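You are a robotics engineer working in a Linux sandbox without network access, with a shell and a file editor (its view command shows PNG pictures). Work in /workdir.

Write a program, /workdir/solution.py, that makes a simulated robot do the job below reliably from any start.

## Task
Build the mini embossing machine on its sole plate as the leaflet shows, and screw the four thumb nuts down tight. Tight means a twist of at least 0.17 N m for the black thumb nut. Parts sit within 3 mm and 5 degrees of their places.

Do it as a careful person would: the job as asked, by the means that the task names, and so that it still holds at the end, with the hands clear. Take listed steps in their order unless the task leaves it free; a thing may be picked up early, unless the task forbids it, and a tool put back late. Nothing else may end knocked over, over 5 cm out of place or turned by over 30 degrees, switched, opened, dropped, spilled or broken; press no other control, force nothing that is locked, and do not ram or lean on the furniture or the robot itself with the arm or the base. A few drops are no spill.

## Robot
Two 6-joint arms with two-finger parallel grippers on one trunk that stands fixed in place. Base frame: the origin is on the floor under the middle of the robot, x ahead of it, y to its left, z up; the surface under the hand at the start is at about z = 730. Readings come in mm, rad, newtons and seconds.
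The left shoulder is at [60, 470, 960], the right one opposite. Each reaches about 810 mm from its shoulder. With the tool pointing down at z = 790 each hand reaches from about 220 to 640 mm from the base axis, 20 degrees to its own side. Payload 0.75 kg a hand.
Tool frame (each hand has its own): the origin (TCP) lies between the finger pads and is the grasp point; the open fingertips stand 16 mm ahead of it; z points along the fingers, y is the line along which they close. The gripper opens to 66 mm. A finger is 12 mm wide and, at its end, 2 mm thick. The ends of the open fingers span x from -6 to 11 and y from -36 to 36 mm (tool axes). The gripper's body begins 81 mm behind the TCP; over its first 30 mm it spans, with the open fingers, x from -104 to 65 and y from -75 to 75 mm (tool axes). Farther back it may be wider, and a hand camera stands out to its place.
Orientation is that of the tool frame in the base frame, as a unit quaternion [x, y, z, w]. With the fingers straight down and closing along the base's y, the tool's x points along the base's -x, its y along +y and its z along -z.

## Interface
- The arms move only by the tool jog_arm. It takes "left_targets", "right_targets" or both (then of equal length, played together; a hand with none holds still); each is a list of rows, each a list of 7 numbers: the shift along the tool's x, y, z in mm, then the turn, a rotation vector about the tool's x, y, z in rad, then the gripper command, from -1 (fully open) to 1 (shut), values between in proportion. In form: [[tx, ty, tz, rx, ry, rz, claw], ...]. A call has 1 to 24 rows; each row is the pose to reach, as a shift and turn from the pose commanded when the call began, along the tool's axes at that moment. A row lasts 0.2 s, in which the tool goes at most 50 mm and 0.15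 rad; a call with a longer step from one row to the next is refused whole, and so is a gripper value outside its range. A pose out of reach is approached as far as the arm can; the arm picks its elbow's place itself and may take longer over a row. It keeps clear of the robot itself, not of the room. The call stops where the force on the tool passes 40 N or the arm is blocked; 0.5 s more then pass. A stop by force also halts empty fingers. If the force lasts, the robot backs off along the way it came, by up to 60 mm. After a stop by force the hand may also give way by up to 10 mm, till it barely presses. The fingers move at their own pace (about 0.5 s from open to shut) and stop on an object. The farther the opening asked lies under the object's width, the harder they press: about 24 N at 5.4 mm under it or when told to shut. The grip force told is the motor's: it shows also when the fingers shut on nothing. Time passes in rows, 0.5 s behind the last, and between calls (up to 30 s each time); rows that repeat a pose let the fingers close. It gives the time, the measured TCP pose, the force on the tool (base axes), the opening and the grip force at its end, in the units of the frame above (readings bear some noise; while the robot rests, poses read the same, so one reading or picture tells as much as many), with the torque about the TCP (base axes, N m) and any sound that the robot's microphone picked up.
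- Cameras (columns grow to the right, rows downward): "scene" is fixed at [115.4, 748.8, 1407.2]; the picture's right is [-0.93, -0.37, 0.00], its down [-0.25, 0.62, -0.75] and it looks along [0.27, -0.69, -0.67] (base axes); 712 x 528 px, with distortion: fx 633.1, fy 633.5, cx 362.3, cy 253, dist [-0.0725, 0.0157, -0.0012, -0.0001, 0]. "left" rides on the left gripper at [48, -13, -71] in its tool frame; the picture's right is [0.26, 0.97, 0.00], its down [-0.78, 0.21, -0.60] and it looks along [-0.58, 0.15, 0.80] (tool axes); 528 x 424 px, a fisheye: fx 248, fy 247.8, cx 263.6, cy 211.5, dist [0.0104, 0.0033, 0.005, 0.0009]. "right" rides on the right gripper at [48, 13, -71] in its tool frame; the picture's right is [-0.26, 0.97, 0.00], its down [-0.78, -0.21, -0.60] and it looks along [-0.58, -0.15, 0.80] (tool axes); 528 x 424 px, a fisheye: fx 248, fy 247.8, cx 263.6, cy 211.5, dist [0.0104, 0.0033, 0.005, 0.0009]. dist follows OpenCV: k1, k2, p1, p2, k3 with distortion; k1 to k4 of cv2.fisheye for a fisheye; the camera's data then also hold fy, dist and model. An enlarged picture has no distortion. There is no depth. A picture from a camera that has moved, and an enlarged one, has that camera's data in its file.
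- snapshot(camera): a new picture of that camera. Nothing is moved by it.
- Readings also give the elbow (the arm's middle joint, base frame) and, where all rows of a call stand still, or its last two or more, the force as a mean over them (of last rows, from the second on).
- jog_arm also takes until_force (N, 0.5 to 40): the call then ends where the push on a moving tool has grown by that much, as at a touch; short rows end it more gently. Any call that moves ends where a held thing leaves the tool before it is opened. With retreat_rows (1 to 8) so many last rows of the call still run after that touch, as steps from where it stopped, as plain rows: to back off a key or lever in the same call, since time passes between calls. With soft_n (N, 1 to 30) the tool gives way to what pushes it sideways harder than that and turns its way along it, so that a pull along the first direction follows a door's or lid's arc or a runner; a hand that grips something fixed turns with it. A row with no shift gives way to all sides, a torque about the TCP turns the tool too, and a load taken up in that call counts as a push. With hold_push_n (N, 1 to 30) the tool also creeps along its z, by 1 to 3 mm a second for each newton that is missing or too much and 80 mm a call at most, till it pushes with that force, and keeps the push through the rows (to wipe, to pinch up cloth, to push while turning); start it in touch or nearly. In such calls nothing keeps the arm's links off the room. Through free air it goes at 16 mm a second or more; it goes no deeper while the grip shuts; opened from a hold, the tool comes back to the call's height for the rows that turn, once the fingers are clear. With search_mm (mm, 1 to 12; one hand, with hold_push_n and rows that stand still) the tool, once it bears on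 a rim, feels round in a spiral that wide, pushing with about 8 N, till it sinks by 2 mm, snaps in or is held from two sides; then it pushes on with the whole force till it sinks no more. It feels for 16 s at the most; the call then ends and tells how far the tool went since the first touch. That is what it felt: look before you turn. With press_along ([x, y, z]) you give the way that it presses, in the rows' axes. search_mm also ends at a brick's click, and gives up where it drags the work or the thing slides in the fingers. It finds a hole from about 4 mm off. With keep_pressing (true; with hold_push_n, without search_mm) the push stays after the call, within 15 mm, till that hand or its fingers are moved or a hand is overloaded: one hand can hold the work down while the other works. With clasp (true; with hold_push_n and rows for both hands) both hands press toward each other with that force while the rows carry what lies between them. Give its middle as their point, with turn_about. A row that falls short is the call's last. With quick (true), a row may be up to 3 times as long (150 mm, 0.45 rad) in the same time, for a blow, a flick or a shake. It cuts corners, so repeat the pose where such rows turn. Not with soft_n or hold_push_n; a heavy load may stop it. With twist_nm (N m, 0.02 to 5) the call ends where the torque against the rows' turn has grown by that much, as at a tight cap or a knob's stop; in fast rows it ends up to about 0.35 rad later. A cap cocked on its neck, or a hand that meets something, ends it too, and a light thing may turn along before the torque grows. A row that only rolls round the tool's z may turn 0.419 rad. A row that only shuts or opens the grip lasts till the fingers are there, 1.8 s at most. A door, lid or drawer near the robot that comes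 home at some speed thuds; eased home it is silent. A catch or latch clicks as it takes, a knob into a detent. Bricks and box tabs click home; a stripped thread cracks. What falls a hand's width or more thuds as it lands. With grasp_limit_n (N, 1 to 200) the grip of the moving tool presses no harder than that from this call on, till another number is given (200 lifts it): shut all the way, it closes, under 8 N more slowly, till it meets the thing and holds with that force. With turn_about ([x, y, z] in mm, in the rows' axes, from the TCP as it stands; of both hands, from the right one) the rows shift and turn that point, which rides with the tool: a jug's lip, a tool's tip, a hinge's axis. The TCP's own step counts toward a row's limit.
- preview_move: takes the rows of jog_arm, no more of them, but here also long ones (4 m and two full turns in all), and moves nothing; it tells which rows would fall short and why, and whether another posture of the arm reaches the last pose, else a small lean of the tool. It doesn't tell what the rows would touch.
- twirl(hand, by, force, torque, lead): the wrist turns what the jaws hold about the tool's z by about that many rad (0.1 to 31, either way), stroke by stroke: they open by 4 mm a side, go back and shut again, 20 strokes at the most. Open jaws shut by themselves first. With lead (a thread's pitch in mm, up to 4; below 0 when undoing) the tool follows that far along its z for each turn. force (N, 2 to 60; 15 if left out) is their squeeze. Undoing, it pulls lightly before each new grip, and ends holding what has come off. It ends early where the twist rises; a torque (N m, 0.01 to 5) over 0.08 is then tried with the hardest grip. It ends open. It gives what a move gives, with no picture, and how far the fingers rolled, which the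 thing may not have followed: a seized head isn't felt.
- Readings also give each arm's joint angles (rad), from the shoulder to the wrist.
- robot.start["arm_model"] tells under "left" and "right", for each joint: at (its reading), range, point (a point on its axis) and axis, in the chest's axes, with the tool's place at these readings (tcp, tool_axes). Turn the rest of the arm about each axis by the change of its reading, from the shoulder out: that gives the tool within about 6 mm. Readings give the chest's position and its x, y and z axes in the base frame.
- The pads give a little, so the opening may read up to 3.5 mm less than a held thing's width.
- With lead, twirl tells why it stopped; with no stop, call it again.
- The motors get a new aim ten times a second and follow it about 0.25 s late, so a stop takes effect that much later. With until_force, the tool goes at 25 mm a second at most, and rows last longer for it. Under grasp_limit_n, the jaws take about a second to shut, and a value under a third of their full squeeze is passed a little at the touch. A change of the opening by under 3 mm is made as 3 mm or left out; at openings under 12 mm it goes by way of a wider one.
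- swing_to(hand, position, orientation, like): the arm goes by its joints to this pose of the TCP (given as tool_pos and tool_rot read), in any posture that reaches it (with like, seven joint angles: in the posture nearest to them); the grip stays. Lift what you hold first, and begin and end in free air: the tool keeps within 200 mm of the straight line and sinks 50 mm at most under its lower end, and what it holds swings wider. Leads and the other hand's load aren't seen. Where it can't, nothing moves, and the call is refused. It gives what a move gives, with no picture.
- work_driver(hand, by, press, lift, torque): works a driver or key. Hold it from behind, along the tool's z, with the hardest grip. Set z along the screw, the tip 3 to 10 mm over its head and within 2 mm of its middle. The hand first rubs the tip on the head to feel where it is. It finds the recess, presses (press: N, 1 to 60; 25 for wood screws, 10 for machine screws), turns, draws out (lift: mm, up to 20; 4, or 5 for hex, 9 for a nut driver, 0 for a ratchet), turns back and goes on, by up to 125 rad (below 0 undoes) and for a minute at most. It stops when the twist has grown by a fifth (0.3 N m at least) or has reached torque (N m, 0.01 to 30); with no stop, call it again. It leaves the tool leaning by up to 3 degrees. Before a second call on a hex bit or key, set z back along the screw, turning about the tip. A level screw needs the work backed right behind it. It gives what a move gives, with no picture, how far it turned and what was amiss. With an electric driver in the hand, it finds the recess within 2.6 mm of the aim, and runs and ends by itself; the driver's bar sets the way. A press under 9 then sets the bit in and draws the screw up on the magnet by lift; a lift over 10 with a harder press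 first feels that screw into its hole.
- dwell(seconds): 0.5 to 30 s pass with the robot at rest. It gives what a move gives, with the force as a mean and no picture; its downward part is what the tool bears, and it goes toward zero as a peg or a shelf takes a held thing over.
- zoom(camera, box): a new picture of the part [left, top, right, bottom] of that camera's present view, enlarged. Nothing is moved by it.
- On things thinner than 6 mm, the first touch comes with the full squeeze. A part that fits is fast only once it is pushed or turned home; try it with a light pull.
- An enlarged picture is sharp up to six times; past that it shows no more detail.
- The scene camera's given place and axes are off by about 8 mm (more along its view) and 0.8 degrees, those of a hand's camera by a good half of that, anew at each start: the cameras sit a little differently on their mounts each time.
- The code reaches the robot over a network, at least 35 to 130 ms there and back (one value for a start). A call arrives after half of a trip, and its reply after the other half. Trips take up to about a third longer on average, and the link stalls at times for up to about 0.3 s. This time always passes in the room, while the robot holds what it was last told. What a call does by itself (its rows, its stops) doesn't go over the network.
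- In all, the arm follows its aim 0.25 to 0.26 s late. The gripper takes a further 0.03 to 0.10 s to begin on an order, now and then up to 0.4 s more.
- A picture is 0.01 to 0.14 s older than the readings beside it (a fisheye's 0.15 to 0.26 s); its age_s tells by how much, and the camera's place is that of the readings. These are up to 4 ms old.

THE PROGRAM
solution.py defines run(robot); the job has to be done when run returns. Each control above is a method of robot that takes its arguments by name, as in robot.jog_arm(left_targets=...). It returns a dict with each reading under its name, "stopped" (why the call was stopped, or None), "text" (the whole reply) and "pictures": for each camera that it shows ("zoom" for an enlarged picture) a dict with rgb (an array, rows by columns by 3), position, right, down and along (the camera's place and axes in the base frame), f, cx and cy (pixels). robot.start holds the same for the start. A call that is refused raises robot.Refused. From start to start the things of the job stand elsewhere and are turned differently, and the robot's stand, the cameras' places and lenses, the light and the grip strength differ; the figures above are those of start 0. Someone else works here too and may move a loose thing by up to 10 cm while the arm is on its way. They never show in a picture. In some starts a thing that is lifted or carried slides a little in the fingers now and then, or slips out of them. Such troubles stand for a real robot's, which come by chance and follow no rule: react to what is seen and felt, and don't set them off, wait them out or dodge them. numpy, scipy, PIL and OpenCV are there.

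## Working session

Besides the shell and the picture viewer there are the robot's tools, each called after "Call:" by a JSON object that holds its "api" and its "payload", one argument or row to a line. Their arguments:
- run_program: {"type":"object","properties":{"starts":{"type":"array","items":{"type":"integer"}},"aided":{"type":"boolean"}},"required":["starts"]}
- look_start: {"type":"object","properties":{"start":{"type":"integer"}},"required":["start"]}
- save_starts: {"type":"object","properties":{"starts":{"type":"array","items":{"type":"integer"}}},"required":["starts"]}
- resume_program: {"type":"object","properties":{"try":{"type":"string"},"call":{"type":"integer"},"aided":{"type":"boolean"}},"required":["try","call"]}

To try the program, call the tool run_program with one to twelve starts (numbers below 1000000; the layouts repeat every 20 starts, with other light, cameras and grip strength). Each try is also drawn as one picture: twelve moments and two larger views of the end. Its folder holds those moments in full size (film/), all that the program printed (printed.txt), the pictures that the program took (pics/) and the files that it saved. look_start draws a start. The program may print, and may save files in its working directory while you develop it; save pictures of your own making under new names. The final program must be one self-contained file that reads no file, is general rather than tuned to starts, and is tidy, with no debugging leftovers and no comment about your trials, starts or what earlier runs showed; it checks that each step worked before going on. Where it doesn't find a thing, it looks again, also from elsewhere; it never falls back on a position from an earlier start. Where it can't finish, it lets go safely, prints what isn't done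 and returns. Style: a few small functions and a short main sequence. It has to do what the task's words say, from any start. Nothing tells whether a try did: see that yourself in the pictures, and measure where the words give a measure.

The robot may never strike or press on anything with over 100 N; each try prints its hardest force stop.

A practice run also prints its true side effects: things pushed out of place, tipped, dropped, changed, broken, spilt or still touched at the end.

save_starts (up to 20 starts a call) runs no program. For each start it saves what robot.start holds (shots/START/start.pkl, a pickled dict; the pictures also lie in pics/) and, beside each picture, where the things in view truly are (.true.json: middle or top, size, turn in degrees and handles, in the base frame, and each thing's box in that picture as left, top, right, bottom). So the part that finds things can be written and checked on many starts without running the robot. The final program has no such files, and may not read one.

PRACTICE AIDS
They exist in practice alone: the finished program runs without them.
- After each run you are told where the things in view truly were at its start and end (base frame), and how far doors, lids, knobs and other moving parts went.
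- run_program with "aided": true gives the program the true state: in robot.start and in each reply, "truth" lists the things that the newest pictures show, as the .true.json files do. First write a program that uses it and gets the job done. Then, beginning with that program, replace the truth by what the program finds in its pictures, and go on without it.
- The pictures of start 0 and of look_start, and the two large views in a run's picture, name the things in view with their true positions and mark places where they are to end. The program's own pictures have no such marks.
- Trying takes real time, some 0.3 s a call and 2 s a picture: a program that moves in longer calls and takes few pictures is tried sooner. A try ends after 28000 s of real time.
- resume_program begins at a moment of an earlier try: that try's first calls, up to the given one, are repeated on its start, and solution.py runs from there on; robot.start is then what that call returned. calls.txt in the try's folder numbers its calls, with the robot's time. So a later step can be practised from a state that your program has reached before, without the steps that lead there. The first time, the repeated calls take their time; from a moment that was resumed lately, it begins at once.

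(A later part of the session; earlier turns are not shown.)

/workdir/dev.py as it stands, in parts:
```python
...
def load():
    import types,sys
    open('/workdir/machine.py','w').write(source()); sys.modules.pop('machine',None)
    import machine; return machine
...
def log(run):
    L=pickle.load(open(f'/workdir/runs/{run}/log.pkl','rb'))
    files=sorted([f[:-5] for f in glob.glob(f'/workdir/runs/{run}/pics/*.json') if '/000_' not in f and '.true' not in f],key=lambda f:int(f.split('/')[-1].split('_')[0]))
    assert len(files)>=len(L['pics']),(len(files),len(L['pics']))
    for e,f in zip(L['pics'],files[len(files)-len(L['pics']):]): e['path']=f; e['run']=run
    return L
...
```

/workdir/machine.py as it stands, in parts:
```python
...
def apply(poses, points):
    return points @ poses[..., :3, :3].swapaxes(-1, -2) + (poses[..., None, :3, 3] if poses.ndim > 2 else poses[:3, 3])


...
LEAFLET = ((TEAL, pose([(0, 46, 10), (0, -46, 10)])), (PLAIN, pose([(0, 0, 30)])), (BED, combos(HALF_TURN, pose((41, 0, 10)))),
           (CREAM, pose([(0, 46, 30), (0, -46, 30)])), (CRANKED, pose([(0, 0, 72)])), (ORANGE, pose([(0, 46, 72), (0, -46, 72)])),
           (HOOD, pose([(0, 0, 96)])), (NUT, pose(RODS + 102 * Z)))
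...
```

```bash
cd /workdir; cat src/i_*.py src/j_*.py; cat devrun.py
```

```text
# ---------------------------------------------------------------- moving parts

NEAR_REACHES = 20, 14, 10, 7, 5, 3, 3
NUT_TWIST = .22


def span(kind):
    """How many mm a close picture of a part should take in."""
    return 1.15 * norm(np.ptp(kind.shape.corners, axis=0)) + 25


def nearest(kind, place, like):
    """Of the poses that look the same as a place, the one nearest to another."""
    places = place @ kind.same
    return places[gap(like, places)[1].argmin()]


def confirm(bench, arm, part, place):
    """Looks closely at a part that is believed to be at a place. Gives its true pose, if that is about right."""
    arm.look()
    match = identify(bench.close_up(arm, part.middle, span(part.kind) + 20), part.kind, part.middle, [place])
    seen = Part(part.kind, nearest(part.kind, match.place, place))
    bench.forget(part)
    if match.share > LIKELY and norm(seen.middle - part.middle) < 6 and gap(seen.place, place)[1] < 10:
        return seen.place
    if match.share > SURE:
        bench.sightings.append(seen)
    raise Trouble(f'the {part.kind.name} is not where it was seen')


def withdraw(bench, arm, opening, part):
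    """Lets go of a part and takes the hand away."""
    arm.load = np.zeros((0, 3))
    arm.grip(opening)
    above, near = way_in(arm, Hold(arm.tool, opening, None, None), np.vstack([bench.obstacles(), part.skin], dtype=np.float32))
    arm.follow(arm.solve(np.vstack([line(arm.tool, near), line(near, above)])), pace=12)
    arm.grip(OPEN)


def lower(arm, tool):
    """Goes straight down to a pose in short stages, with a wiggle where it sticks. False if it stays stuck."""
    for height in np.arange(0, max(arm.tool[2, 3] - tool[2, 3] - 5, 1), 18)[::-1]:
        stage = pose(height * Z) @ tool
        arm.move(stage, pace=7)
        if not arm.stopped and arm.tool[2, 3] - stage[2, 3] > 4.5:
            arm.follow(arm.solve(pose(np.insert(np.vstack([ring(2.5, 8), [0, 0]]), 2, 0, axis=1)) @ stage), pace=3)
        if arm.stopped or arm.tool[2, 3] - stage[2, 3] > 4.5:
            return False
    return arm.settle(tool, within=1, tries=1)


class Carry:
    """A part in a hand, from its picking up on."""

    def __init__(self, bench, part, seats):
        self.bench, self.kind = bench, part.kind
        plan = plan_pick(bench, part, seats)
        if plan is None:
            bench.forget(part)
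            raise Trouble(f'no grasp takes the {part.kind.name} to its seat')
        self.arm, hold, grasp, self.width, self.direct = plan
        above, near = way_in(self.arm, hold, bench.obstacles())
        bench.use(self.arm).travel(above)
        shift = confirm(bench, self.arm, part, hold.place) @ inv(hold.place)
        self.origin = Hold(shift @ hold.tool, hold.opening, shift @ hold.place, None)
        self.seize(shift @ near, grasp)

    def seize(self, near, grasp):
        arm, (tool, opening, place, _) = self.arm, self.origin
        part, arm.opening = Part(self.kind, place), opening
        if arm.move(pose(15 * Z) @ near, pace=20) and arm.settle(pose(15 * Z) @ near, within=1.2, tries=2) and arm.follow(
                arm.solve(np.vstack([line(arm.tool, near), line(near, tool)])), pace=7) and arm.settle(tool, within=1.2, tries=3):
            arm.grip(0)
        if arm.opening or abs(arm.width - self.width) > 3.5:
            withdraw(self.bench, arm, opening, part)
            raise Trouble(f'the fingers missed the {self.kind.name}')
        as_it_lay = inv(arm.tool) @ place
        squared = pose((apply(as_it_lay @ grasp, PAD) - PAD) * [1, 0, 1]) @ inv(grasp)
        arm.load = apply(squared, self.kind.shape.corners)
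        arm.move(pose(rise_of(part) * Z) @ tool, pace=12)
        self.measure([squared, as_it_lay])

    def check(self):
        if self.arm.width < self.width - 4:
            self.arm.load, self.bench.lost_at = np.zeros((0, 3)), self.arm.tool[:2, 3]
            self.arm.grip(OPEN)
            raise Trouble(f'the {self.kind.name} slipped out of the fingers')

    def measure(self, guesses):
        """Finds how the part sits between the fingers."""
        self.check()
        arm, shape = self.arm, self.kind.shape
        picture = arm.zoom(apply(arm.tool @ guesses[0], shape.middle), span(self.kind))
        spread = np.kron(np.eye(2), arm.tool[:3, :3]) * [4, .7, 4, .03, .15, .03]
        slips = combos(pose([0 * Z, 6 * Z]), pose(PAD), spin(Y, np.array([0, -14, 14])), pose(-PAD), guesses)
        match = best_of(fit(picture, shape, arm.tool @ guess, spread, NEAR_REACHES) for guess in slips)
        self.held = inv(arm.tool) @ match.place
        arm.load = apply(self.held, shape.corners)

    def bring_over(self, seats):
        """Carries the part to over a seat or a stopover. Gives the hold in which to let go."""
        for _ in range(4):
            hold = plan_put(self.bench, self.arm, self.kind, self.held, seats, self.direct)
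            if hold is None:
                raise Trouble(f'the {self.kind.name} is not held in a way that gets it to its seat')
            planned, self.direct = self.held, hold.seat is not None
            self.arm.travel(pose(rise_of(Part(self.kind, hold.place)) * Z) @ hold.tool)
            self.arm.look()
            self.measure([planned])
            distance, angle = gap(planned, self.held)
            if distance < 2.5 and angle < 4:
                return hold._replace(tool=hold.place @ inv(self.held))
        raise Trouble(f'the {self.kind.name} keeps moving in the fingers')

    def set_down(self, seats):
        """Brings the part down at a seat or a stopover, and gives that hold."""
        for _ in range(4):
            hold = self.bring_over(seats)
            threaded = hold.seat is not None and self.kind in (TEAL, CREAM, ORANGE, HOOD, NUT)
            mouth = pose((ROD_TOP + 4 - hold.place[2, 3] if threaded else 13) * Z) @ hold.tool
            self.arm.move(pose(3 * Z) @ mouth, pace=15)
            self.arm.settle(mouth, within=.7 if hold.seat is not None else 2)
            if lower(self.arm, hold.tool):
                return hold
            self.check()
            self.arm.move(pose(rise_of(Part(self.kind, hold.place)) * Z) @ hold.tool, pace=12)
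            self.measure([self.held])
        raise Trouble(f'the {self.kind.name} does not go down')

    def put_back(self):
        tool, opening, place, _ = self.origin
        part = Part(self.kind, place)
        self.arm.travel(pose(rise_of(part) * Z) @ tool)
        lower(self.arm, tool)
        withdraw(self.bench, self.arm, opening, part)
        self.bench.sightings.append(part)


def inspect(bench, arm, kind, place):
    """The best match for a part that was let go at or over a place in the machine, from nearby or else from above."""
    middle, matches = apply(place, kind.shape.middle), []
    for again in (False, True):
        if again:
            arm.view(middle, 200, unlike=[arm.joints])
        arm.look()
        picture = bench.close_up(arm, middle, span(kind) + 20)
        heights = [height for height in (0, 4, 8, 16, 24, 32, 44, 56, 70) if place[2, 3] + height < ROD_TOP + 5]
        matches.append(best_of(fit(picture, kind.shape, pose(height * Z) @ place, FREE / 2, NEAR_REACHES[1:]) for height in heights))
        if matches[-1].share > LIKELY and is_seated(kind, matches[-1].place, place):
            return matches[-1]
    return best_of(matches)


def is_seated(kind, place, seat):
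    offset = apply(place, kind.shape.middle) - apply(seat, kind.shape.middle)
    if kind is NUT:
        return norm(offset[:2]) < 3 and offset[2] < 10 and place[2, 2] > .97
    axes = [1] if kind.colour == 'steel' else [0, 1, 2]
    return norm(offset) < 2.5 and (abs((place[:3, :3] * seat[:3, :3]).sum(0)[axes]) > np.cos(np.radians(4))).all()


def screw_down(bench, seat, height):
    """Turns a nut that stands so high over its seat, stroke by stroke, till it resists in two strokes running."""
    arm, stroke = plan_stroke(bench, seat)
    middle = reached = len(stroke) // 2
    hold = Hold(pose(height * Z) @ stroke[middle], STROKE_OPENING, None, None)
    above, near = way_in(arm, hold, bench.obstacles())
    bench.use(arm).travel(above)
    arm.look()
    arm.opening = STROKE_OPENING
    arm.follow(arm.solve(np.vstack([line(arm.tool, near), line(near, hold.tool)])), pace=10)
    turned, stops = 0, 0
    while turned < 360 * (height + 2.5) and stops < 2:
        tools = pose(max(height - turned / 360, 0) * Z) @ stroke
        arm.opening = STROKE_OPENING
        arm.follow(arm.solve(tools[reached::-1]))
        arm.settle(tools[0], within=2, tries=2)
        arm.opening = 0
        arm.follow(arm.solve(tools), twist_nm=NUT_TWIST)
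        reached = gap(arm.tool, tools)[1].argmin()
        turned, stops = turned + 5 * max(reached, 4), (stops + 1) * ('torque' in (arm.stopped or ''))
        if abs(arm.width - 23) > 3:
            break
    arm.opening = STROKE_OPENING
    arm.follow(arm.solve(tools[np.linspace(reached, middle, 22).astype(int)]))
    withdraw(bench, arm, STROKE_OPENING, Part(NUT, seat))
    return arm, stops == 2


def move_part(bench, kind, seats):
    """One move of the outermost loose part of a kind: into a seat, or to a stopover on its way there."""
    carry = Carry(bench, max(bench.find(kind), key=lambda part: (part.share > SURE, part.stopping, abs(part.middle[1]))), seats)
    arm = carry.arm
    try:
        hold = carry.set_down(seats)
    except Trouble:
        carry.check()
        carry.put_back()
        raise
    if kind is NUT and hold.seat is not None:
        arm.follow(arm.solve(pose(-Z) @ hold.place @ spin(Z, -np.arange(0, FIRST_TURN + 1, 5)) @ inv(carry.held)))
    part = Part(kind, hold.place)
    withdraw(bench, arm, hold.opening, part)
    if hold.seat is None:
        part.stopping = True
        bench.sightings.append(part)
        return
    match = inspect(bench, arm, kind, hold.seat)
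    if match.share > LIKELY and is_seated(kind, match.place, hold.seat):
        bench.built.append(Part(kind, hold.seat))
        if kind is NUT:
            tighten(bench, hold.seat)
        return
    bench.lost_at = part.middle[:2]
    if match.share > LIKELY:
        bench.sightings.append(Part(kind, match.place))
    raise Trouble(f'the {kind.name} does not sit in its place')


def tighten(bench, seat):
    height = 5.7
    for _ in range(3):
        arm, resists = screw_down(bench, seat, height)
        match = inspect(bench, arm, NUT, seat)
        height = np.clip(match.place[2, 3] - seat[2, 3] - 1, 0, height) * (match.share > LIKELY)
        if resists and height < 1.5:
            return
    print('A thumb nut may not be tight.')


def build_in(bench, kind, seats):
    """Brings all parts of a kind to their seats."""
    for _ in range(8 * len(seats) + 1):
        free = [seat for seat in seats if all(norm(apply(seat, kind.shape.middle) - part.middle) > 3 for part in bench.built)]
        if not free:
            return
        try:
            move_part(bench, kind, free)
        except Trouble as trouble:
            print(f'Trying again: {trouble}.')
    raise Trouble(f'the {kind.name} could not be built in')


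def run(robot):
    bench = Bench(robot)
    try:
        bench.survey()
        for kind, seats in LEAFLET:
            build_in(bench, kind, seats)
    except (Trouble, robot.Refused) as trouble:
        left = [kind.name for kind, _ in LEAFLET if sum(part.kind is kind for part in bench.built) < kind.count]
        print(f'Stopped: {trouble}. Not built in: {", ".join(left)}.')
    for arm in bench.arms:
        arm.park()
"""helpers for dev solutions"""
import sys,os,time,traceback
import dev,machine as m,numpy as np
from machine import *
from explib import start_no
NAME={'teal bearing block':TEAL,'cream bearing block':CREAM,'orange bearing block':ORANGE,'plain steel roller':PLAIN,'roller with crank':CRANKED,'cream feed bed':BED,'teal machine hood':HOOD,'black thumb nut':NUT}
def guarded(f,seconds=1500):
    def run(robot):
        robot=dev.hook(m,robot,seconds); t0=time.time(); dev.LOGF=open('log.txt','w',buffering=1); dev.ROBOT=robot
        try: f(robot)
        except BaseException as e:
            dev.LOGF.write(traceback.format_exc()); print('EXC',repr(e)[:150])
        finally:
            dev.save(); print('real',round(time.time()-t0),'cpu',round(time.process_time()))
    return run
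def compare(b,n):
    out=[]; tr=[t for t in dev.things(n) if t['name'] in NAME]
    for p in b.loose:
        c=[t for t in tr if NAME[t['name']] is p.kind]; tilt=np.degrees(np.arccos(p.place[2,2].clip(-1,1)))
        if not c: continue
        t=min(c,key=lambda t:norm(t['at']-p.middle)); d=norm(t['at']-p.middle)
        if d>4 or p.share<.68 or min(abs(tilt-t['tilt']),abs(180-tilt-t['tilt']) if p.kind in(CREAM,) else 99)>7 and p.kind is not PLAIN: out.append(f'{p.kind.name[:6]} {p.share:.2f} d{d:.0f} tilt {tilt:.0f}/{t["tilt"]}')
    return len(b.loose),out

def note(*a):
    dev.LOGF.write(f'[{dev.ROBOT.n} t={dev.ROBOT.t:.0f}] '+' '.join(str(x) for x in a)+'\n')
def v6(T): v=vector(T); return np.r_[v[:3],np.degrees(v[3:])].round(1)
def lean(T): return round(float(np.degrees(np.arccos(-T[2,2].clip(-1,1)))))
def instrument():
    import builtins
    def wrap(o,name,after=None,before=None):
        f=getattr(o,name)
        def g(*a,**k):
            if before: before(*a,**k)
            r=f(*a,**k)
            if after: after(r,*a,**k)
            return r
        setattr(o,name,g)
    def jog(r,arm,rows,**k):
        dev.ROBOT.grip=dev.ROBOT.last[arm.side+'_grasp_force']; t=dev.ROBOT.last.get('text',''); snd=[l for l in t.split('\n') if any(w in l.lower() for w in('sound','heard','thud','crack','click','short'))]
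        note('   jog',arm.side[0],len(rows),'tip',apply(arm.tool,PAD).round(1),'lean',lean(arm.tool),'w',arm.width,'F',arm.force,'M',arm.moment,arm.stopped or '',*snd)
    wrap(m.Arm,'jog',jog)
    def fol(r,arm,path,pace=40,**k): dev.CTRL.append((dev.ROBOT.n,arm.side,bool(r),pace,arm.opening,*arm.before,path[-1].copy(),arm.joints.copy(),arm.play.copy(),len(path)))
    wrap(m.Arm,'follow',fol,lambda arm,*a,**k:setattr(arm,'before',(arm.joints.copy(),arm.play.copy())))
    def fit(r,p,shape,start,*a,**k):
        for e in dev.PICS[-3:]:
            if e['ref']() is p and r.evidence>e.get('evidence',-1e9): e.update(evidence=r.evidence,share=r.share,place=r.place,kind=[k for k in KINDS if k.shape is shape][:1])
    wrap(m,'fit',fit)
    wrap(m,'plan_pick',lambda r,b,part,seats: note('PICK',part.kind.name,part.middle.round(),f'share {part.share:.2f} tilt',lean(-part.place),r and (r[0].side,'lean',lean(r[1].tool),'w',float(r[3]),'open',float(r[1].opening),'cost',round(float(b.dev[0]),1),'seat' if b.dev[1].seat is not None else 'stop')),lambda *a:dev.TAG.__setitem__(0,'confirm'))
    wrap(m,'plan_put',lambda r,*a: note('PUT',r and (r.place[:3,3].round(),'lean',lean(r.tool),'seat' if r.seat is not None else 'stop')))
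    wrap(m,'confirm',lambda r,b,arm,part,place: note(' confirm',v6(inv(place)@r),f"share {dev.PICS[-1]['share']:.2f}"))
    wrap(m.Carry,'measure',lambda r,c,g: note(' held',v6(inv(g[0])@c.held),f"share {dev.PICS[-1].get('share',0):.2f}"),lambda *a:dev.TAG.__setitem__(0,'held'))
    wrap(m,'inspect',lambda r,b,arm,kind,place: note(' inspect',v6(inv(place)@r.place),f'share {r.share:.2f}'),lambda *a:dev.TAG.__setitem__(0,'inspect'))
    wrap(m,'lower',lambda r,arm,tool: note(' lower',r,(arm.tool[:3,3]-tool[:3,3]).round(1)))
    wrap(m,'screw_down',lambda r,*a: note(' screwed',r[1:]))
    wrap(m,'plan_stroke',lambda r,*a: note('STROKE',r[0].side,5*len(r[1])-5,'lean',lean(r[1][0])))
    wrap(m.Bench,'scan',None,lambda b,spot,*a,**k:(dev.TAG.__setitem__(0,'scan'),note('scan',np.round(spot),*[x.name for x in (a[0] if a else [])])))
    def mark(b,*a):
        pr=builtins.print; builtins.print=note
        try: dev.checkpoint(dev.ROBOT,'',b); dev.save()
        finally: builtins.print=pr
    wrap(m,'move_part',None,mark)
    wrap(m.Bench,'survey',lambda r,b: note('SURVEY',*compare(b,start_no())))
    def say(*a): note('SAY',*a); print(*a)
    m.print=say
def probe(bench,seat):
    arm,stroke=m.plan_stroke(bench,seat); k0=max(len(stroke)//2-6,0)
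    hold=Hold(stroke[k0],STROKE_OPENING,None,None); above,near=way_in(arm,hold,bench.obstacles())
    bench.use(arm).travel(above); arm.look(); arm.opening=STROKE_OPENING
    arm.follow(arm.solve(np.vstack([line(arm.tool,near),line(near,hold.tool)])),pace=10); arm.settle(hold.tool,within=1.2); arm.grip(0)
    from explib import true_plate
    out=[]
    for k in range(k0,min(k0+13,len(stroke))):
        arm.follow(arm.solve(stroke[k:k+1])); mz=arm.moment[2]
        arm.snapshot(); t=[t for t in dev.ROBOT.last.get('truth',[]) if 'nut' in t['name'] and norm(np.array(t['centre'][:2])-true_plate()[:2]-seat[:2,3])<8]
        out.append(f"{mz:.2f}/{t[0]['yaw'] if t else 0:.0f}")
    note('PROBE',seat[:2,3],'lean',lean(arm.tool),'grip',dev.ROBOT.grip,*out)
    withdraw(bench,arm,STROKE_OPENING,Part(NUT,seat))
def full(resume=None,seconds=4500,upto=None,probing=False):
    def f(robot):
        instrument()
        if probing:
            tg=m.tighten
            def tighten(b,seat): tg(b,seat); probe(b,seat)
            m.tighten=tighten
        if upto: m.LEAFLET=m.LEAFLET[:upto]
        if resume:
            b=dev.restore(robot,*(resume[start_no()] if isinstance(resume,dict) else resume))
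            for a in b.arms: a.update(robot.start) if a.side+'_tool_pos' in robot.start else None
            b.survey=lambda:None; cls=m.Bench; m.Bench=lambda r:b; b.__class__=cls
            del b.survey; cls.survey=lambda s:None
        m.run(robot); print('sim',round(robot.t))
    return guarded(f,seconds)
```

```bash
cd /workdir; cat dev.py; cat mock.py; cat show.py; cat sub.py; cat t35.py; ls; ls runs | tail -5
```

```text
import numpy as np,pickle
np.set_printoptions(precision=2,suppress=True,linewidth=200)
import glob
def source(): return ''.join(open(f).read() for f in sorted(glob.glob('/workdir/src/*.py')))
def load():
    import types,sys
    open('/workdir/machine.py','w').write(source()); sys.modules.pop('machine',None)
    import machine; return machine
class Fake:
    def __init__(s,n): s.start=pickle.load(open(f'/workdir/shots/{n}/start.pkl','rb'))


import json,cv2,os,time,signal,traceback
class Proxy:
    """counts calls, so that logged pictures can be matched with pics/NNN_*.png"""
    def __init__(s,robot): s.r=robot; s.start=robot.start; s.Refused=robot.Refused; s.n=0; s.t=0; s.last=robot.start
    def __getattr__(s,name):
        def f(**kw):
            s.n+=1; out=getattr(s.r,name)(**kw); s.t=out.get('time_s',s.t); s.last=out; return out
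        return f
PICS=[]; TAG=['']; CTRL=[]
def hook(m,robot,seconds):
    def stop(*a): raise SystemExit('watchdog')
    signal.signal(signal.SIGALRM,stop); signal.alarm(seconds)
    P=Proxy(robot)
    for name in ('snapshot','zoom'):
        def wrap(f,name=name):
            def g(arm,*a,**k):
                p=f(arm,*a,**k); p.n=P.n; p.file=f'{P.n:03d}_{"zoom" if name=="zoom" else arm.side}'
                PICS.append(dict(file=p.file,side=arm.side,tag=TAG[0],camera=p.camera,opening=arm.width,tool=arm.tool,joints=arm.joints,ref=__import__('weakref').ref(p))); return p
            return g
        setattr(m.Arm,name,wrap(getattr(m.Arm,name)))
    look=m.Arm.look
    def look2(arm):
        p=look(arm); PICS[-1].update(camera=p.camera,tool=arm.tool); return p
    m.Arm.look=look2
    return P
def save(**extra): pickle.dump(dict(pics=[{k:v for k,v in p.items() if k!='ref'} for p in PICS],ctrl=CTRL,**extra),open('log.pkl','wb'))
def log(run):
    L=pickle.load(open(f'/workdir/runs/{run}/log.pkl','rb'))
    files=sorted([f[:-5] for f in glob.glob(f'/workdir/runs/{run}/pics/*.json') if '/000_' not in f and '.true' not in f],key=lambda f:int(f.split('/')[-1].split('_')[0]))
    assert len(files)>=len(L['pics']),(len(files),len(L['pics']))
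    for e,f in zip(L['pics'],files[len(files)-len(L['pics']):]): e['path']=f; e['run']=run
    return L
def picture(m,e):
    f=e['path']; d=json.load(open(f+'.json')); d['rgb']=cv2.imread(f+'.png')[:,:,::-1].copy()
    p=m.Picture(d,e['camera']); p.entry=e; p.blockers=[(sh,e['tool']@m.pose(sg*e['opening']/2*m.Y)) for sg,sh in m.FINGERS.items()]; return p
def checkpoint(robot,name,state):
    import copyreg
    class P(pickle.Pickler):
        def persistent_id(s,o): return 'robot' if isinstance(o,Proxy) else None
    with open(f'state_{robot.n}.pkl','wb') as f: P(f).dump(state)
    print(f'[checkpoint {name}: call {robot.n}, t={robot.t:.0f}]')
def restore(robot,run,call):
    class U(pickle.Unpickler):
        def persistent_load(s,i): return robot
    robot.n=call
    return U(open(f'/workdir/runs/{run}/state_{call}.pkl','rb')).load()
def things(n):
    from explib import true_plate
    out=[]
    for f in glob.glob(f'/workdir/shots/{n%20}/pics/*.true.json'):
        for t in json.load(open(f))['things']:
            if not any(o['name']==t['name'] and o['centre']==t['centre'] for o in out): out.append(t)
    for t in out: t['at']=np.array(t['centre'])-true_plate(n)
    return out
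def draw(m,p,items,k=1,im=None,col=(0,0,255)):
    if im is None: im=cv2.resize(p.rgb[:,:,::-1],None,fx=k,fy=k,interpolation=cv2.INTER_CUBIC)
    for sh,T in items:
        i=sh.edges(m.apply(np.linalg.inv(T),p.camera[:3,3]))
        a,b=[(p.project(m.apply(T,sh.middles[i]+sg*sh.steps[i]*.3))+.5)*k-.5 for sg in(-1,1)]
        for u,v in zip(a,b):
            if np.abs(u).max()<5000 and np.abs(v).max()<5000: cv2.line(im,tuple((u*16).astype(int)),tuple((v*16).astype(int)),col,1,cv2.LINE_AA,4)
    return im
if __name__=='__main__': load()
"""kinematic mock: whole flow on true layouts, checks limits and hand collisions"""
from t35 import *
import types
class Mock:
    class Refused(Exception): pass
    def __init__(s,b):
        s.b=b; s.t=0; s.n=0; s.cmd={a.side:a.read.copy() for a in b.arms}; s.w={a.side:66. for a in b.arms}; s.want=14; s.bad={}; s.last={}
    def jog_arm(s,**k):
        s.n+=1; s.t+=.6
        for a in s.b.arms:
            rows=k.get(a.side+'_targets')
            if not rows: continue
            rows=np.array(rows); assert len(rows)<=24; d=np.diff(rows[:,:6],axis=0,prepend=np.zeros((1,6)))
            assert norm(d[:,:3],axis=1).max()<=50 and norm(d[:,3:],axis=1).max()<=.15
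            Ts=s.cmd[a.side]@pose(rows[:,:3],rows[:,3:6]); s.cmd[a.side]=Ts[-1]; s.t+=.2*len(rows); o=(1-rows[-1,6])*33; s.w[a.side]=o if o>1 else s.want
            ob=s.b.obstacles(); W=pose(a.errors[:3])@Ts; tree=KDTree(ob)
            for T in W:
                if o>1 or len(a.load):
                    c=clearance(T,s.w[a.side],ob) if not s.nut else 9; z=apply(T,hand_corners(s.w[a.side])); g=(z[:,2]-ground(z)).min()
                    if min(c,g+1)<0: s.bad.setdefault(s.tag+' hand',[]).append(round(float(min(c,g)),1))
                if a.slack(T)<-.06: s.bad.setdefault(s.tag+' limit%d'%np.minimum(a.solve(T)-LIMITS[0],LIMITS[1]-a.solve(T)).argmin(),[]).append(round(float(a.slack(T)),2))
        r={'stopped':None}
        if 'twist_nm' in k:
            s.strokes+=1
            if s.strokes>3: r['stopped']='torque'
        for a in s.b.arms:
            T=s.cmd[a.side]; r.update({a.side+'_tool_pos':T[:3,3]+a.shoulder,a.side+'_tool_rot':Rotation.from_matrix(T[:3,:3]).as_quat(),a.side+'_width':s.w[a.side],a.side+'_wrist_force':np.zeros(3),a.side+'_moment':np.zeros(3)})
        return r
m.PLAY=m.PLAY*1e-3; m.SHOULDER=m.SHOULDER*1e-3
m.Arm.look=lambda a:None; m.Arm.zoom=lambda a,*k:types.SimpleNamespace(blockers=[])
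m.identify=lambda p,k,s,known=():Match(1,.9,known[0]); m.fit=lambda p,sh,T,*a:Match(1,.9,T)
pp=m.plan_pick; sd=m.screw_down
def plan(b,part,seats):
    r=pp(b,part,seats); R.tag=part.kind.name[:6]; R.moves+=1; R.nut=False
    if r: R.want=r[3]-.5
    return r
def screw(*a): R.strokes=0; R.want=22.6; R.tag='screw'; R.nut=True; return sd(*a)
m.plan_pick=plan; m.screw_down=screw
for n in map(int,sys.argv[1:]):
    b=bench(n); R=Mock(b); R.moves=0; t=time.time()
    for a in b.arms: a.robot=R
    b.survey=lambda:None; b.scan=lambda *a,**k:None; m.Bench=lambda r:b
    m.run(R); m.Bench=Bench; print(n,'built',len(b.built),'moves',R.moves,'calls',R.n,'sim',round(R.t),'cpu',round(time.time()-t),{k:(len(v),min(v)) for k,v in R.bad.items()},flush=True)
"""show.py run:call[,call..] ... -> tmp/m.png with best fit drawn"""
import dev,sys; m=dev.load()
import cv2,numpy as np
from tools_montage import montage
ims=[];lab=[]
for a in sys.argv[1:]:
    run,calls=a.split(':'); L=dev.log(run)['pics']
    for c in calls.split(','):
        es=[e for e in L if e['tag']==c and 'place' in e] if not c[0].isdigit() else [e for e in L if int(c.split('-')[0])<=int(e['file'].split('_')[0])<=int(c.split('-')[-1])]
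        for e in es:
            p=dev.picture(m,e); ims.append(dev.draw(m,p,[(k.shape,e['place']) for k in e.get('kind',[])])); lab.append(f"{run[4:]} {e['file']} {e['tag']} {e.get('share',0):.2f}")
n=len(ims); cols=min(n,4 if n<9 else 5 if n<16 else 7)
montage(ims,'tmp/m.png',cols,min(1,1500/cols/528),lab)
def sub(f,a,b):
    f={'a':'a_geometry','b':'b_shapes','c':'c_pictures','d':'d_arm','e':'e_finding','f':'f_fitting','g':'g_bench','h':'h_planning','i':'i_moves','j':'j_main'}.get(f,f)
    if '.' not in f: f=f'/workdir/src/{f}.py'
    s=open(f).read(); assert s.count(a)==1,(f,s.count(a),a); open(f,'w').write(s.replace(a,b,1))
"""offline feasibility on true layouts"""
import dev; m=dev.load()
from devrun import *
from explib import true_plate
import re,glob,pickle
V=os.environ.get('V')
def bench(n):
    b=Bench(dev.Fake(n))
    for a in b.arms: a.errors[:3]=a.shoulder-true_plate(n)
    for t in dev.things(n):
        if t['name'] not in NAME: continue
        k=NAME[t['name']]; at=t['at'].copy(); R=spin(Z,t['yaw']+90); tilt=t['tilt']
        if k is PLAIN: pass
        elif k is NUT or tilt>60: R=R@spin(X,tilt)
        elif tilt>2:
            inside=np.r_[at[:2]-BOARD[0],BOARD[1]-at[:2]]; R=spin([-Y,X,Y,-X][inside.argmin()],tilt)@R
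        p=Part(k,pose(at)@R@pose(-k.shape.middle),.9)
        if not any(q.kind is k and norm(q.middle-p.middle)<10 for q in b.sightings): b.sightings.append(p)
    b.cradles=np.vstack([cradle(p) for p in b.loose]); b.pegs=dev.restore(dev.Proxy(type('R',(),dict(start=None,Refused=None))),'019_start0',110).pegs
    return b
def lean(T): return np.degrees(np.arccos(-T[2,2].clip(-1,1)))
if __name__=='__main__':
  for n in map(int,sys.argv[1:]):
    b=bench(n); out=[]; t0=time.time()
    for kind,seats in LEAFLET:
        seats=list(seats)
        for part in sorted([p for p in b.loose if p.kind is kind],key=lambda p:-abs(p.middle[1])):
            s=''
            for i in range(4):
                mv=plan_pick(b,part,seats)
                if mv is None:
                    s+=f' FAIL({part.middle.round()},tilt{lean(-part.place):.0f})'
                    b.forget(part); b.built.append(Part(kind,seats.pop())); break
                arm,take,grasp,_,_=mv; cost,put,width=b.dev; sk=np.degrees(vector(inv(take.place@grasp)@take.tool)[3:]).round()
                if i==0: s+=f'{kind.name[:2]}{cost:.0f}'
                s+=f' {arm.side[0].upper()}{width:.0f}:{lean(take.tool):.0f}>{lean(put.tool):.0f}'+(f'sk{sk[0]:.0f},{sk[2]:.0f}o{take.opening:.0f}' if sk.any() else '')
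                b.forget(part)
                if put.seat is not None:
                    lift=put.place[2,3]-put.seat[2,3]
                    if kind is not NUT and lift>.1: s+=f'^{lift:.0f}'
                    b.built.append(Part(kind,put.seat)); seats=[x for x in seats if norm((apply(x,kind.shape.middle)-b.built[-1].middle))>5]; break
                part=Part(kind,put.place,.9); b.sightings.append(part)
                if part.skin[:,2].max()>60: s+='E'
            out.append(s if s[0]!=' ' else kind.name[:2]+s)
    print(n,len(b.built),f'{time.time()-t0:.0f}s',' | '.join(o for o in out if V or 'FAIL' in o or 'sk' in o or 'E' in o or int(o[2:].split()[0])>11),flush=True)
__pycache__
core0.py
dev.py
devrun.py
exphelp.py
explib.py
machine.py
mock.py
pics
plot.py
runs
shots
show.py
solution.py
src
start0
sub.py
t1.py
t10.py
t11.py
t12.py
t13.py
t14.py
t2.py
t20.py
t21.py
t22.py
t23.py
t24.py
t25.py
t26.py
t27.py
t28.py
t29.py
t3.py
t30.py
t31.py
t32.py
t33.py
t34.py
t35.py
t36.py
t37.py
t38.py
t39.py
t4.py
t40.py
t41.py
t42.py
t43.py
t44.py
t45.py
t46.py
t5.py
t6.py
t7.py
t8.py
t9.py
tmp
tools_montage.py
vis0.py
022_start7
023_start0
024_start0
024_start15
024_start6
```

```bash
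cd /workdir; cat solution.py
```

```text
import sys; sys.path.insert(0,'/workdir')
from devrun import *
def f(robot):
    instrument(); b=Bench(robot); b.survey(); rng=np.random.default_rng(start_no())
    kind,seats=LEAFLET[0]; c=Carry(b,max(b.find(kind),key=lambda p:abs(p.middle[1])),seats); arm=c.arm
    for k in range(12):
        hold=c.bring_over(seats); a=rng.uniform(0,6.28); off=np.array([np.cos(a),np.sin(a),0])*(1.5,2.5,3.5)[k%3]
        mouth=pose((ROD_TOP+4-hold.place[2,3])*Z+off)@hold.tool
        arm.move(pose(3*Z)@mouth,pace=15); arm.settle(mouth,within=.7); e0=arm.tool[:3,3]-mouth[:3,3]+off
        arm.move(pose(-8*Z)@mouth,pace=4); e1=arm.tool[:3,3]-mouth[:3,3]+off; t0=robot.t; txt=''
        if e1[2]>-6.5:
            arm.jog(np.zeros((2,6)),hold_push_n=4,search_mm=5,press_along=[float(v) for v in -arm.tool[2,:3]])
            txt=' | '.join(l for l in robot.last['text'].split('\n') if not re.match(r'(time_s|left_|right_|chest)',l))[:330]
        e2=arm.tool[:3,3]-mouth[:3,3]+off
        note('TRY',k,'mouth',e0.round(1),'touch',e1.round(1),'end',e2.round(1),round(robot.t-t0),txt)
        arm.play=arm.play*0; arm.move(pose(10*Z)@mouth,pace=10); c.measure([c.held])
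import re
run=guarded(f,1500)
```

```bash
cd /workdir; cat t46.py; ls runs | grep -E '02[1-4]'; cat > t47.py <<'E'
"""depth bias of inspect fits by kind"""
import dev; m=dev.load()
from machine import *
import glob,collections
S=collections.defaultdict(list)
for r in sorted(glob.glob('runs/02[12]_*')):
    try: L=dev.log(r[5:])['pics']
    except Exception as e: print(r,e); continue
    for e in L:
        if e['tag']=='inspect' and e.get('kind') and e['share']>.6:
            k=e['kind'][0]; seats=[s for kk,ss in LEAFLET if kk is k for s in ss]
            mid=apply(e['place'],k.shape.middle); offs=[mid-apply(s,k.shape.middle) for s in seats]; o=min(offs,key=norm)
            if norm(o)>4.5: continue
            sight=mid-e['camera'][:3,3]; d=norm(sight); u=sight/d
            S[k.name].append((int(r.split('start')[1]),e['side'][0],d,o@u,norm(o-u*(o@u))))
for k,v in S.items():
    print(k,'mean %.2f%% sd %.2f%% lateral %.2f'%(np.mean([x[3]/x[2]*100 for x in v]),np.std([x[3]/x[2]*100 for x in v]),np.mean([x[4] for x in v])))
    print('   ',' '.join(f'{x[0]}{x[1]}:{x[2]:.0f}:{x[3]:.1f}/{x[4]:.1f}' for x in v))
E
OPENBLAS_NUM_THREADS=1 python3 t47.py
```

```text
import pickle,re,glob,collections,numpy as np
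C=collections.Counter()
for d in sorted(glob.glob('runs/022_*')):
    L=pickle.load(open(d+'/log.pkl','rb'))['ctrl']; wig={c[0] for c in L if c[3]==3}; kind=None; w=False
    for l in open(d+'/log.txt'):
        n=int(re.match(r'\[(\d+)',l).group(1)) if l.startswith('[') else -1
        if 'PICK' in l: kind=l.split('PICK ')[1].split(' [')[0]
        if 'PUT' in l: seat='seat' in l; w=False
        if n in wig: w=True
        if ' lower ' in l and seat: C[kind[:12],'wiggle' if w else 'direct','True' in l]+=1; seat=False
for k in sorted(C): print(k,C[k])
021_start0
021_start10
022_start1
022_start11
022_start15
022_start18
022_start4
022_start5
022_start6
022_start7
023_start0
024_start0
024_start15
024_start6
teal bearing block mean -0.56% sd 0.71% lateral 0.87
    0r:183:-0.9/0.5 0l:138:-0.7/1.2 10l:140:-0.1/0.7 10r:137:-0.2/1.0 1l:154:-0.4/0.2 1r:138:3.1/0.8 1r:226:-2.0/1.6 1r:170:-1.4/0.2 11r:228:-1.7/0.5 11l:179:-0.6/0.9 15l:146:-0.7/0.7 15r:171:-2.8/1.0 15r:227:-3.0/1.8 15r:226:-2.9/1.5 18r:166:-1.0/0.2 18r:168:-0.6/1.0 4r:197:-1.6/0.1 4r:223:-3.2/1.5 5l:151:-0.5/1.2 6r:226:-2.3/1.7 6l:147:-1.0/0.3 6r:148:-0.4/0.5 7l:140:-0.7/0.7 7r:187:-1.7/0.9
plain roller mean -1.53% sd 0.74% lateral 1.01
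    0r:136:-3.6/1.3 0r:198:-2.7/0.8 0l:133:-3.7/0.4 0l:229:-2.3/0.7 10r:141:-1.5/0.6 1r:128:-2.1/1.4 1r:200:-3.1/1.1 1l:160:-3.4/0.3 1l:229:-1.2/1.0 11r:129:-2.3/0.4 18r:154:-2.7/1.3 18r:230:-2.0/2.1 18r:135:-0.6/0.4 6r:133:-3.4/1.1 6r:228:-2.7/1.9 6l:196:-2.4/0.8 6l:160:-4.0/0.4 6l:196:-2.8/1.1 6l:147:-0.7/1.6 7r:162:-4.0/1.3 7r:227:-1.4/1.5
feed bed mean 0.01% sd 0.15% lateral 0.81
    0l:134:-0.2/1.0 0r:155:0.2/0.8 10l:167:-0.1/0.6 10l:169:-0.2/1.0 1l:145:-0.1/0.4 1l:175:0.2/0.4 11l:152:-0.0/1.2 11l:155:0.1/0.3 18l:139:0.6/1.0 18r:177:-0.1/0.8 6l:130:-0.1/1.2 6l:157:-0.1/1.0 7l:157:-0.0/0.7 7l:156:0.0/0.9
cream bearing block mean -0.68% sd 0.41% lateral 0.68
    0l:146:-0.9/0.4 0l:140:-1.9/0.6 10l:180:-1.1/0.3 10r:169:-1.3/0.4 1l:151:-0.4/1.3 1r:136:-2.0/1.4 11l:173:-0.8/0.3 18l:155:-0.1/0.1 18r:147:-0.8/0.6 6l:179:-2.0/1.0 6l:155:-0.9/1.5 7l:138:-0.4/0.3
roller with crank mean -0.84% sd 0.74% lateral 1.13
    0r:146:-1.2/0.4 10r:203:0.4/2.4 1r:163:-3.2/0.8 1r:202:-0.0/1.8 18r:166:-1.9/1.0 6r:163:-2.0/0.4
orange bearing block mean -0.89% sd 0.73% lateral 0.64
    0l:178:-3.1/0.4 0l:198:-1.5/0.4 0l:178:-1.2/1.4 10l:157:-0.4/0.4 10l:139:-0.4/0.6 1l:148:-2.3/1.0 1l:197:-0.9/0.5 1l:193:-0.2/0.2 18l:180:-1.1/0.7 18r:163:-1.2/0.4 6l:155:-4.4/0.5 6l:199:-0.8/0.9 6l:168:-2.4/0.5 6l:199:-1.0/1.0
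hood mean 0.69% sd 0.12% lateral 0.79
    0r:127:0.8/0.8 10r:163:1.0/1.1 1r:152:1.1/0.5 18r:149:0.9/0.5 6r:141:1.3/1.0
thumb nut mean -0.95% sd 0.45% lateral 0.87
    0r:138:-0.8/0.9 0r:138:-0.6/1.1 0l:138:-1.1/1.2 10r:202:-1.2/0.8 10r:205:-2.4/0.7 10r:204:-1.5/0.4 1r:202:-0.1/1.2 1l:204:-1.3/0.7 1r:202:-2.0/0.4 1l:200:-2.7/1.1 1l:199:-2.8/0.6 1l:199:-3.3/1.3 18r:161:-1.0/0.6 18r:149:-1.0/1.0 18r:203:-2.2/0.6 6r:155:-1.0/0.7 6r:205:-1.1/1.0 6l:145:-2.1/0.3 6l:200:-3.6/1.2 6l:203:-3.2/1.3 6l:204:-2.5/1.1
```

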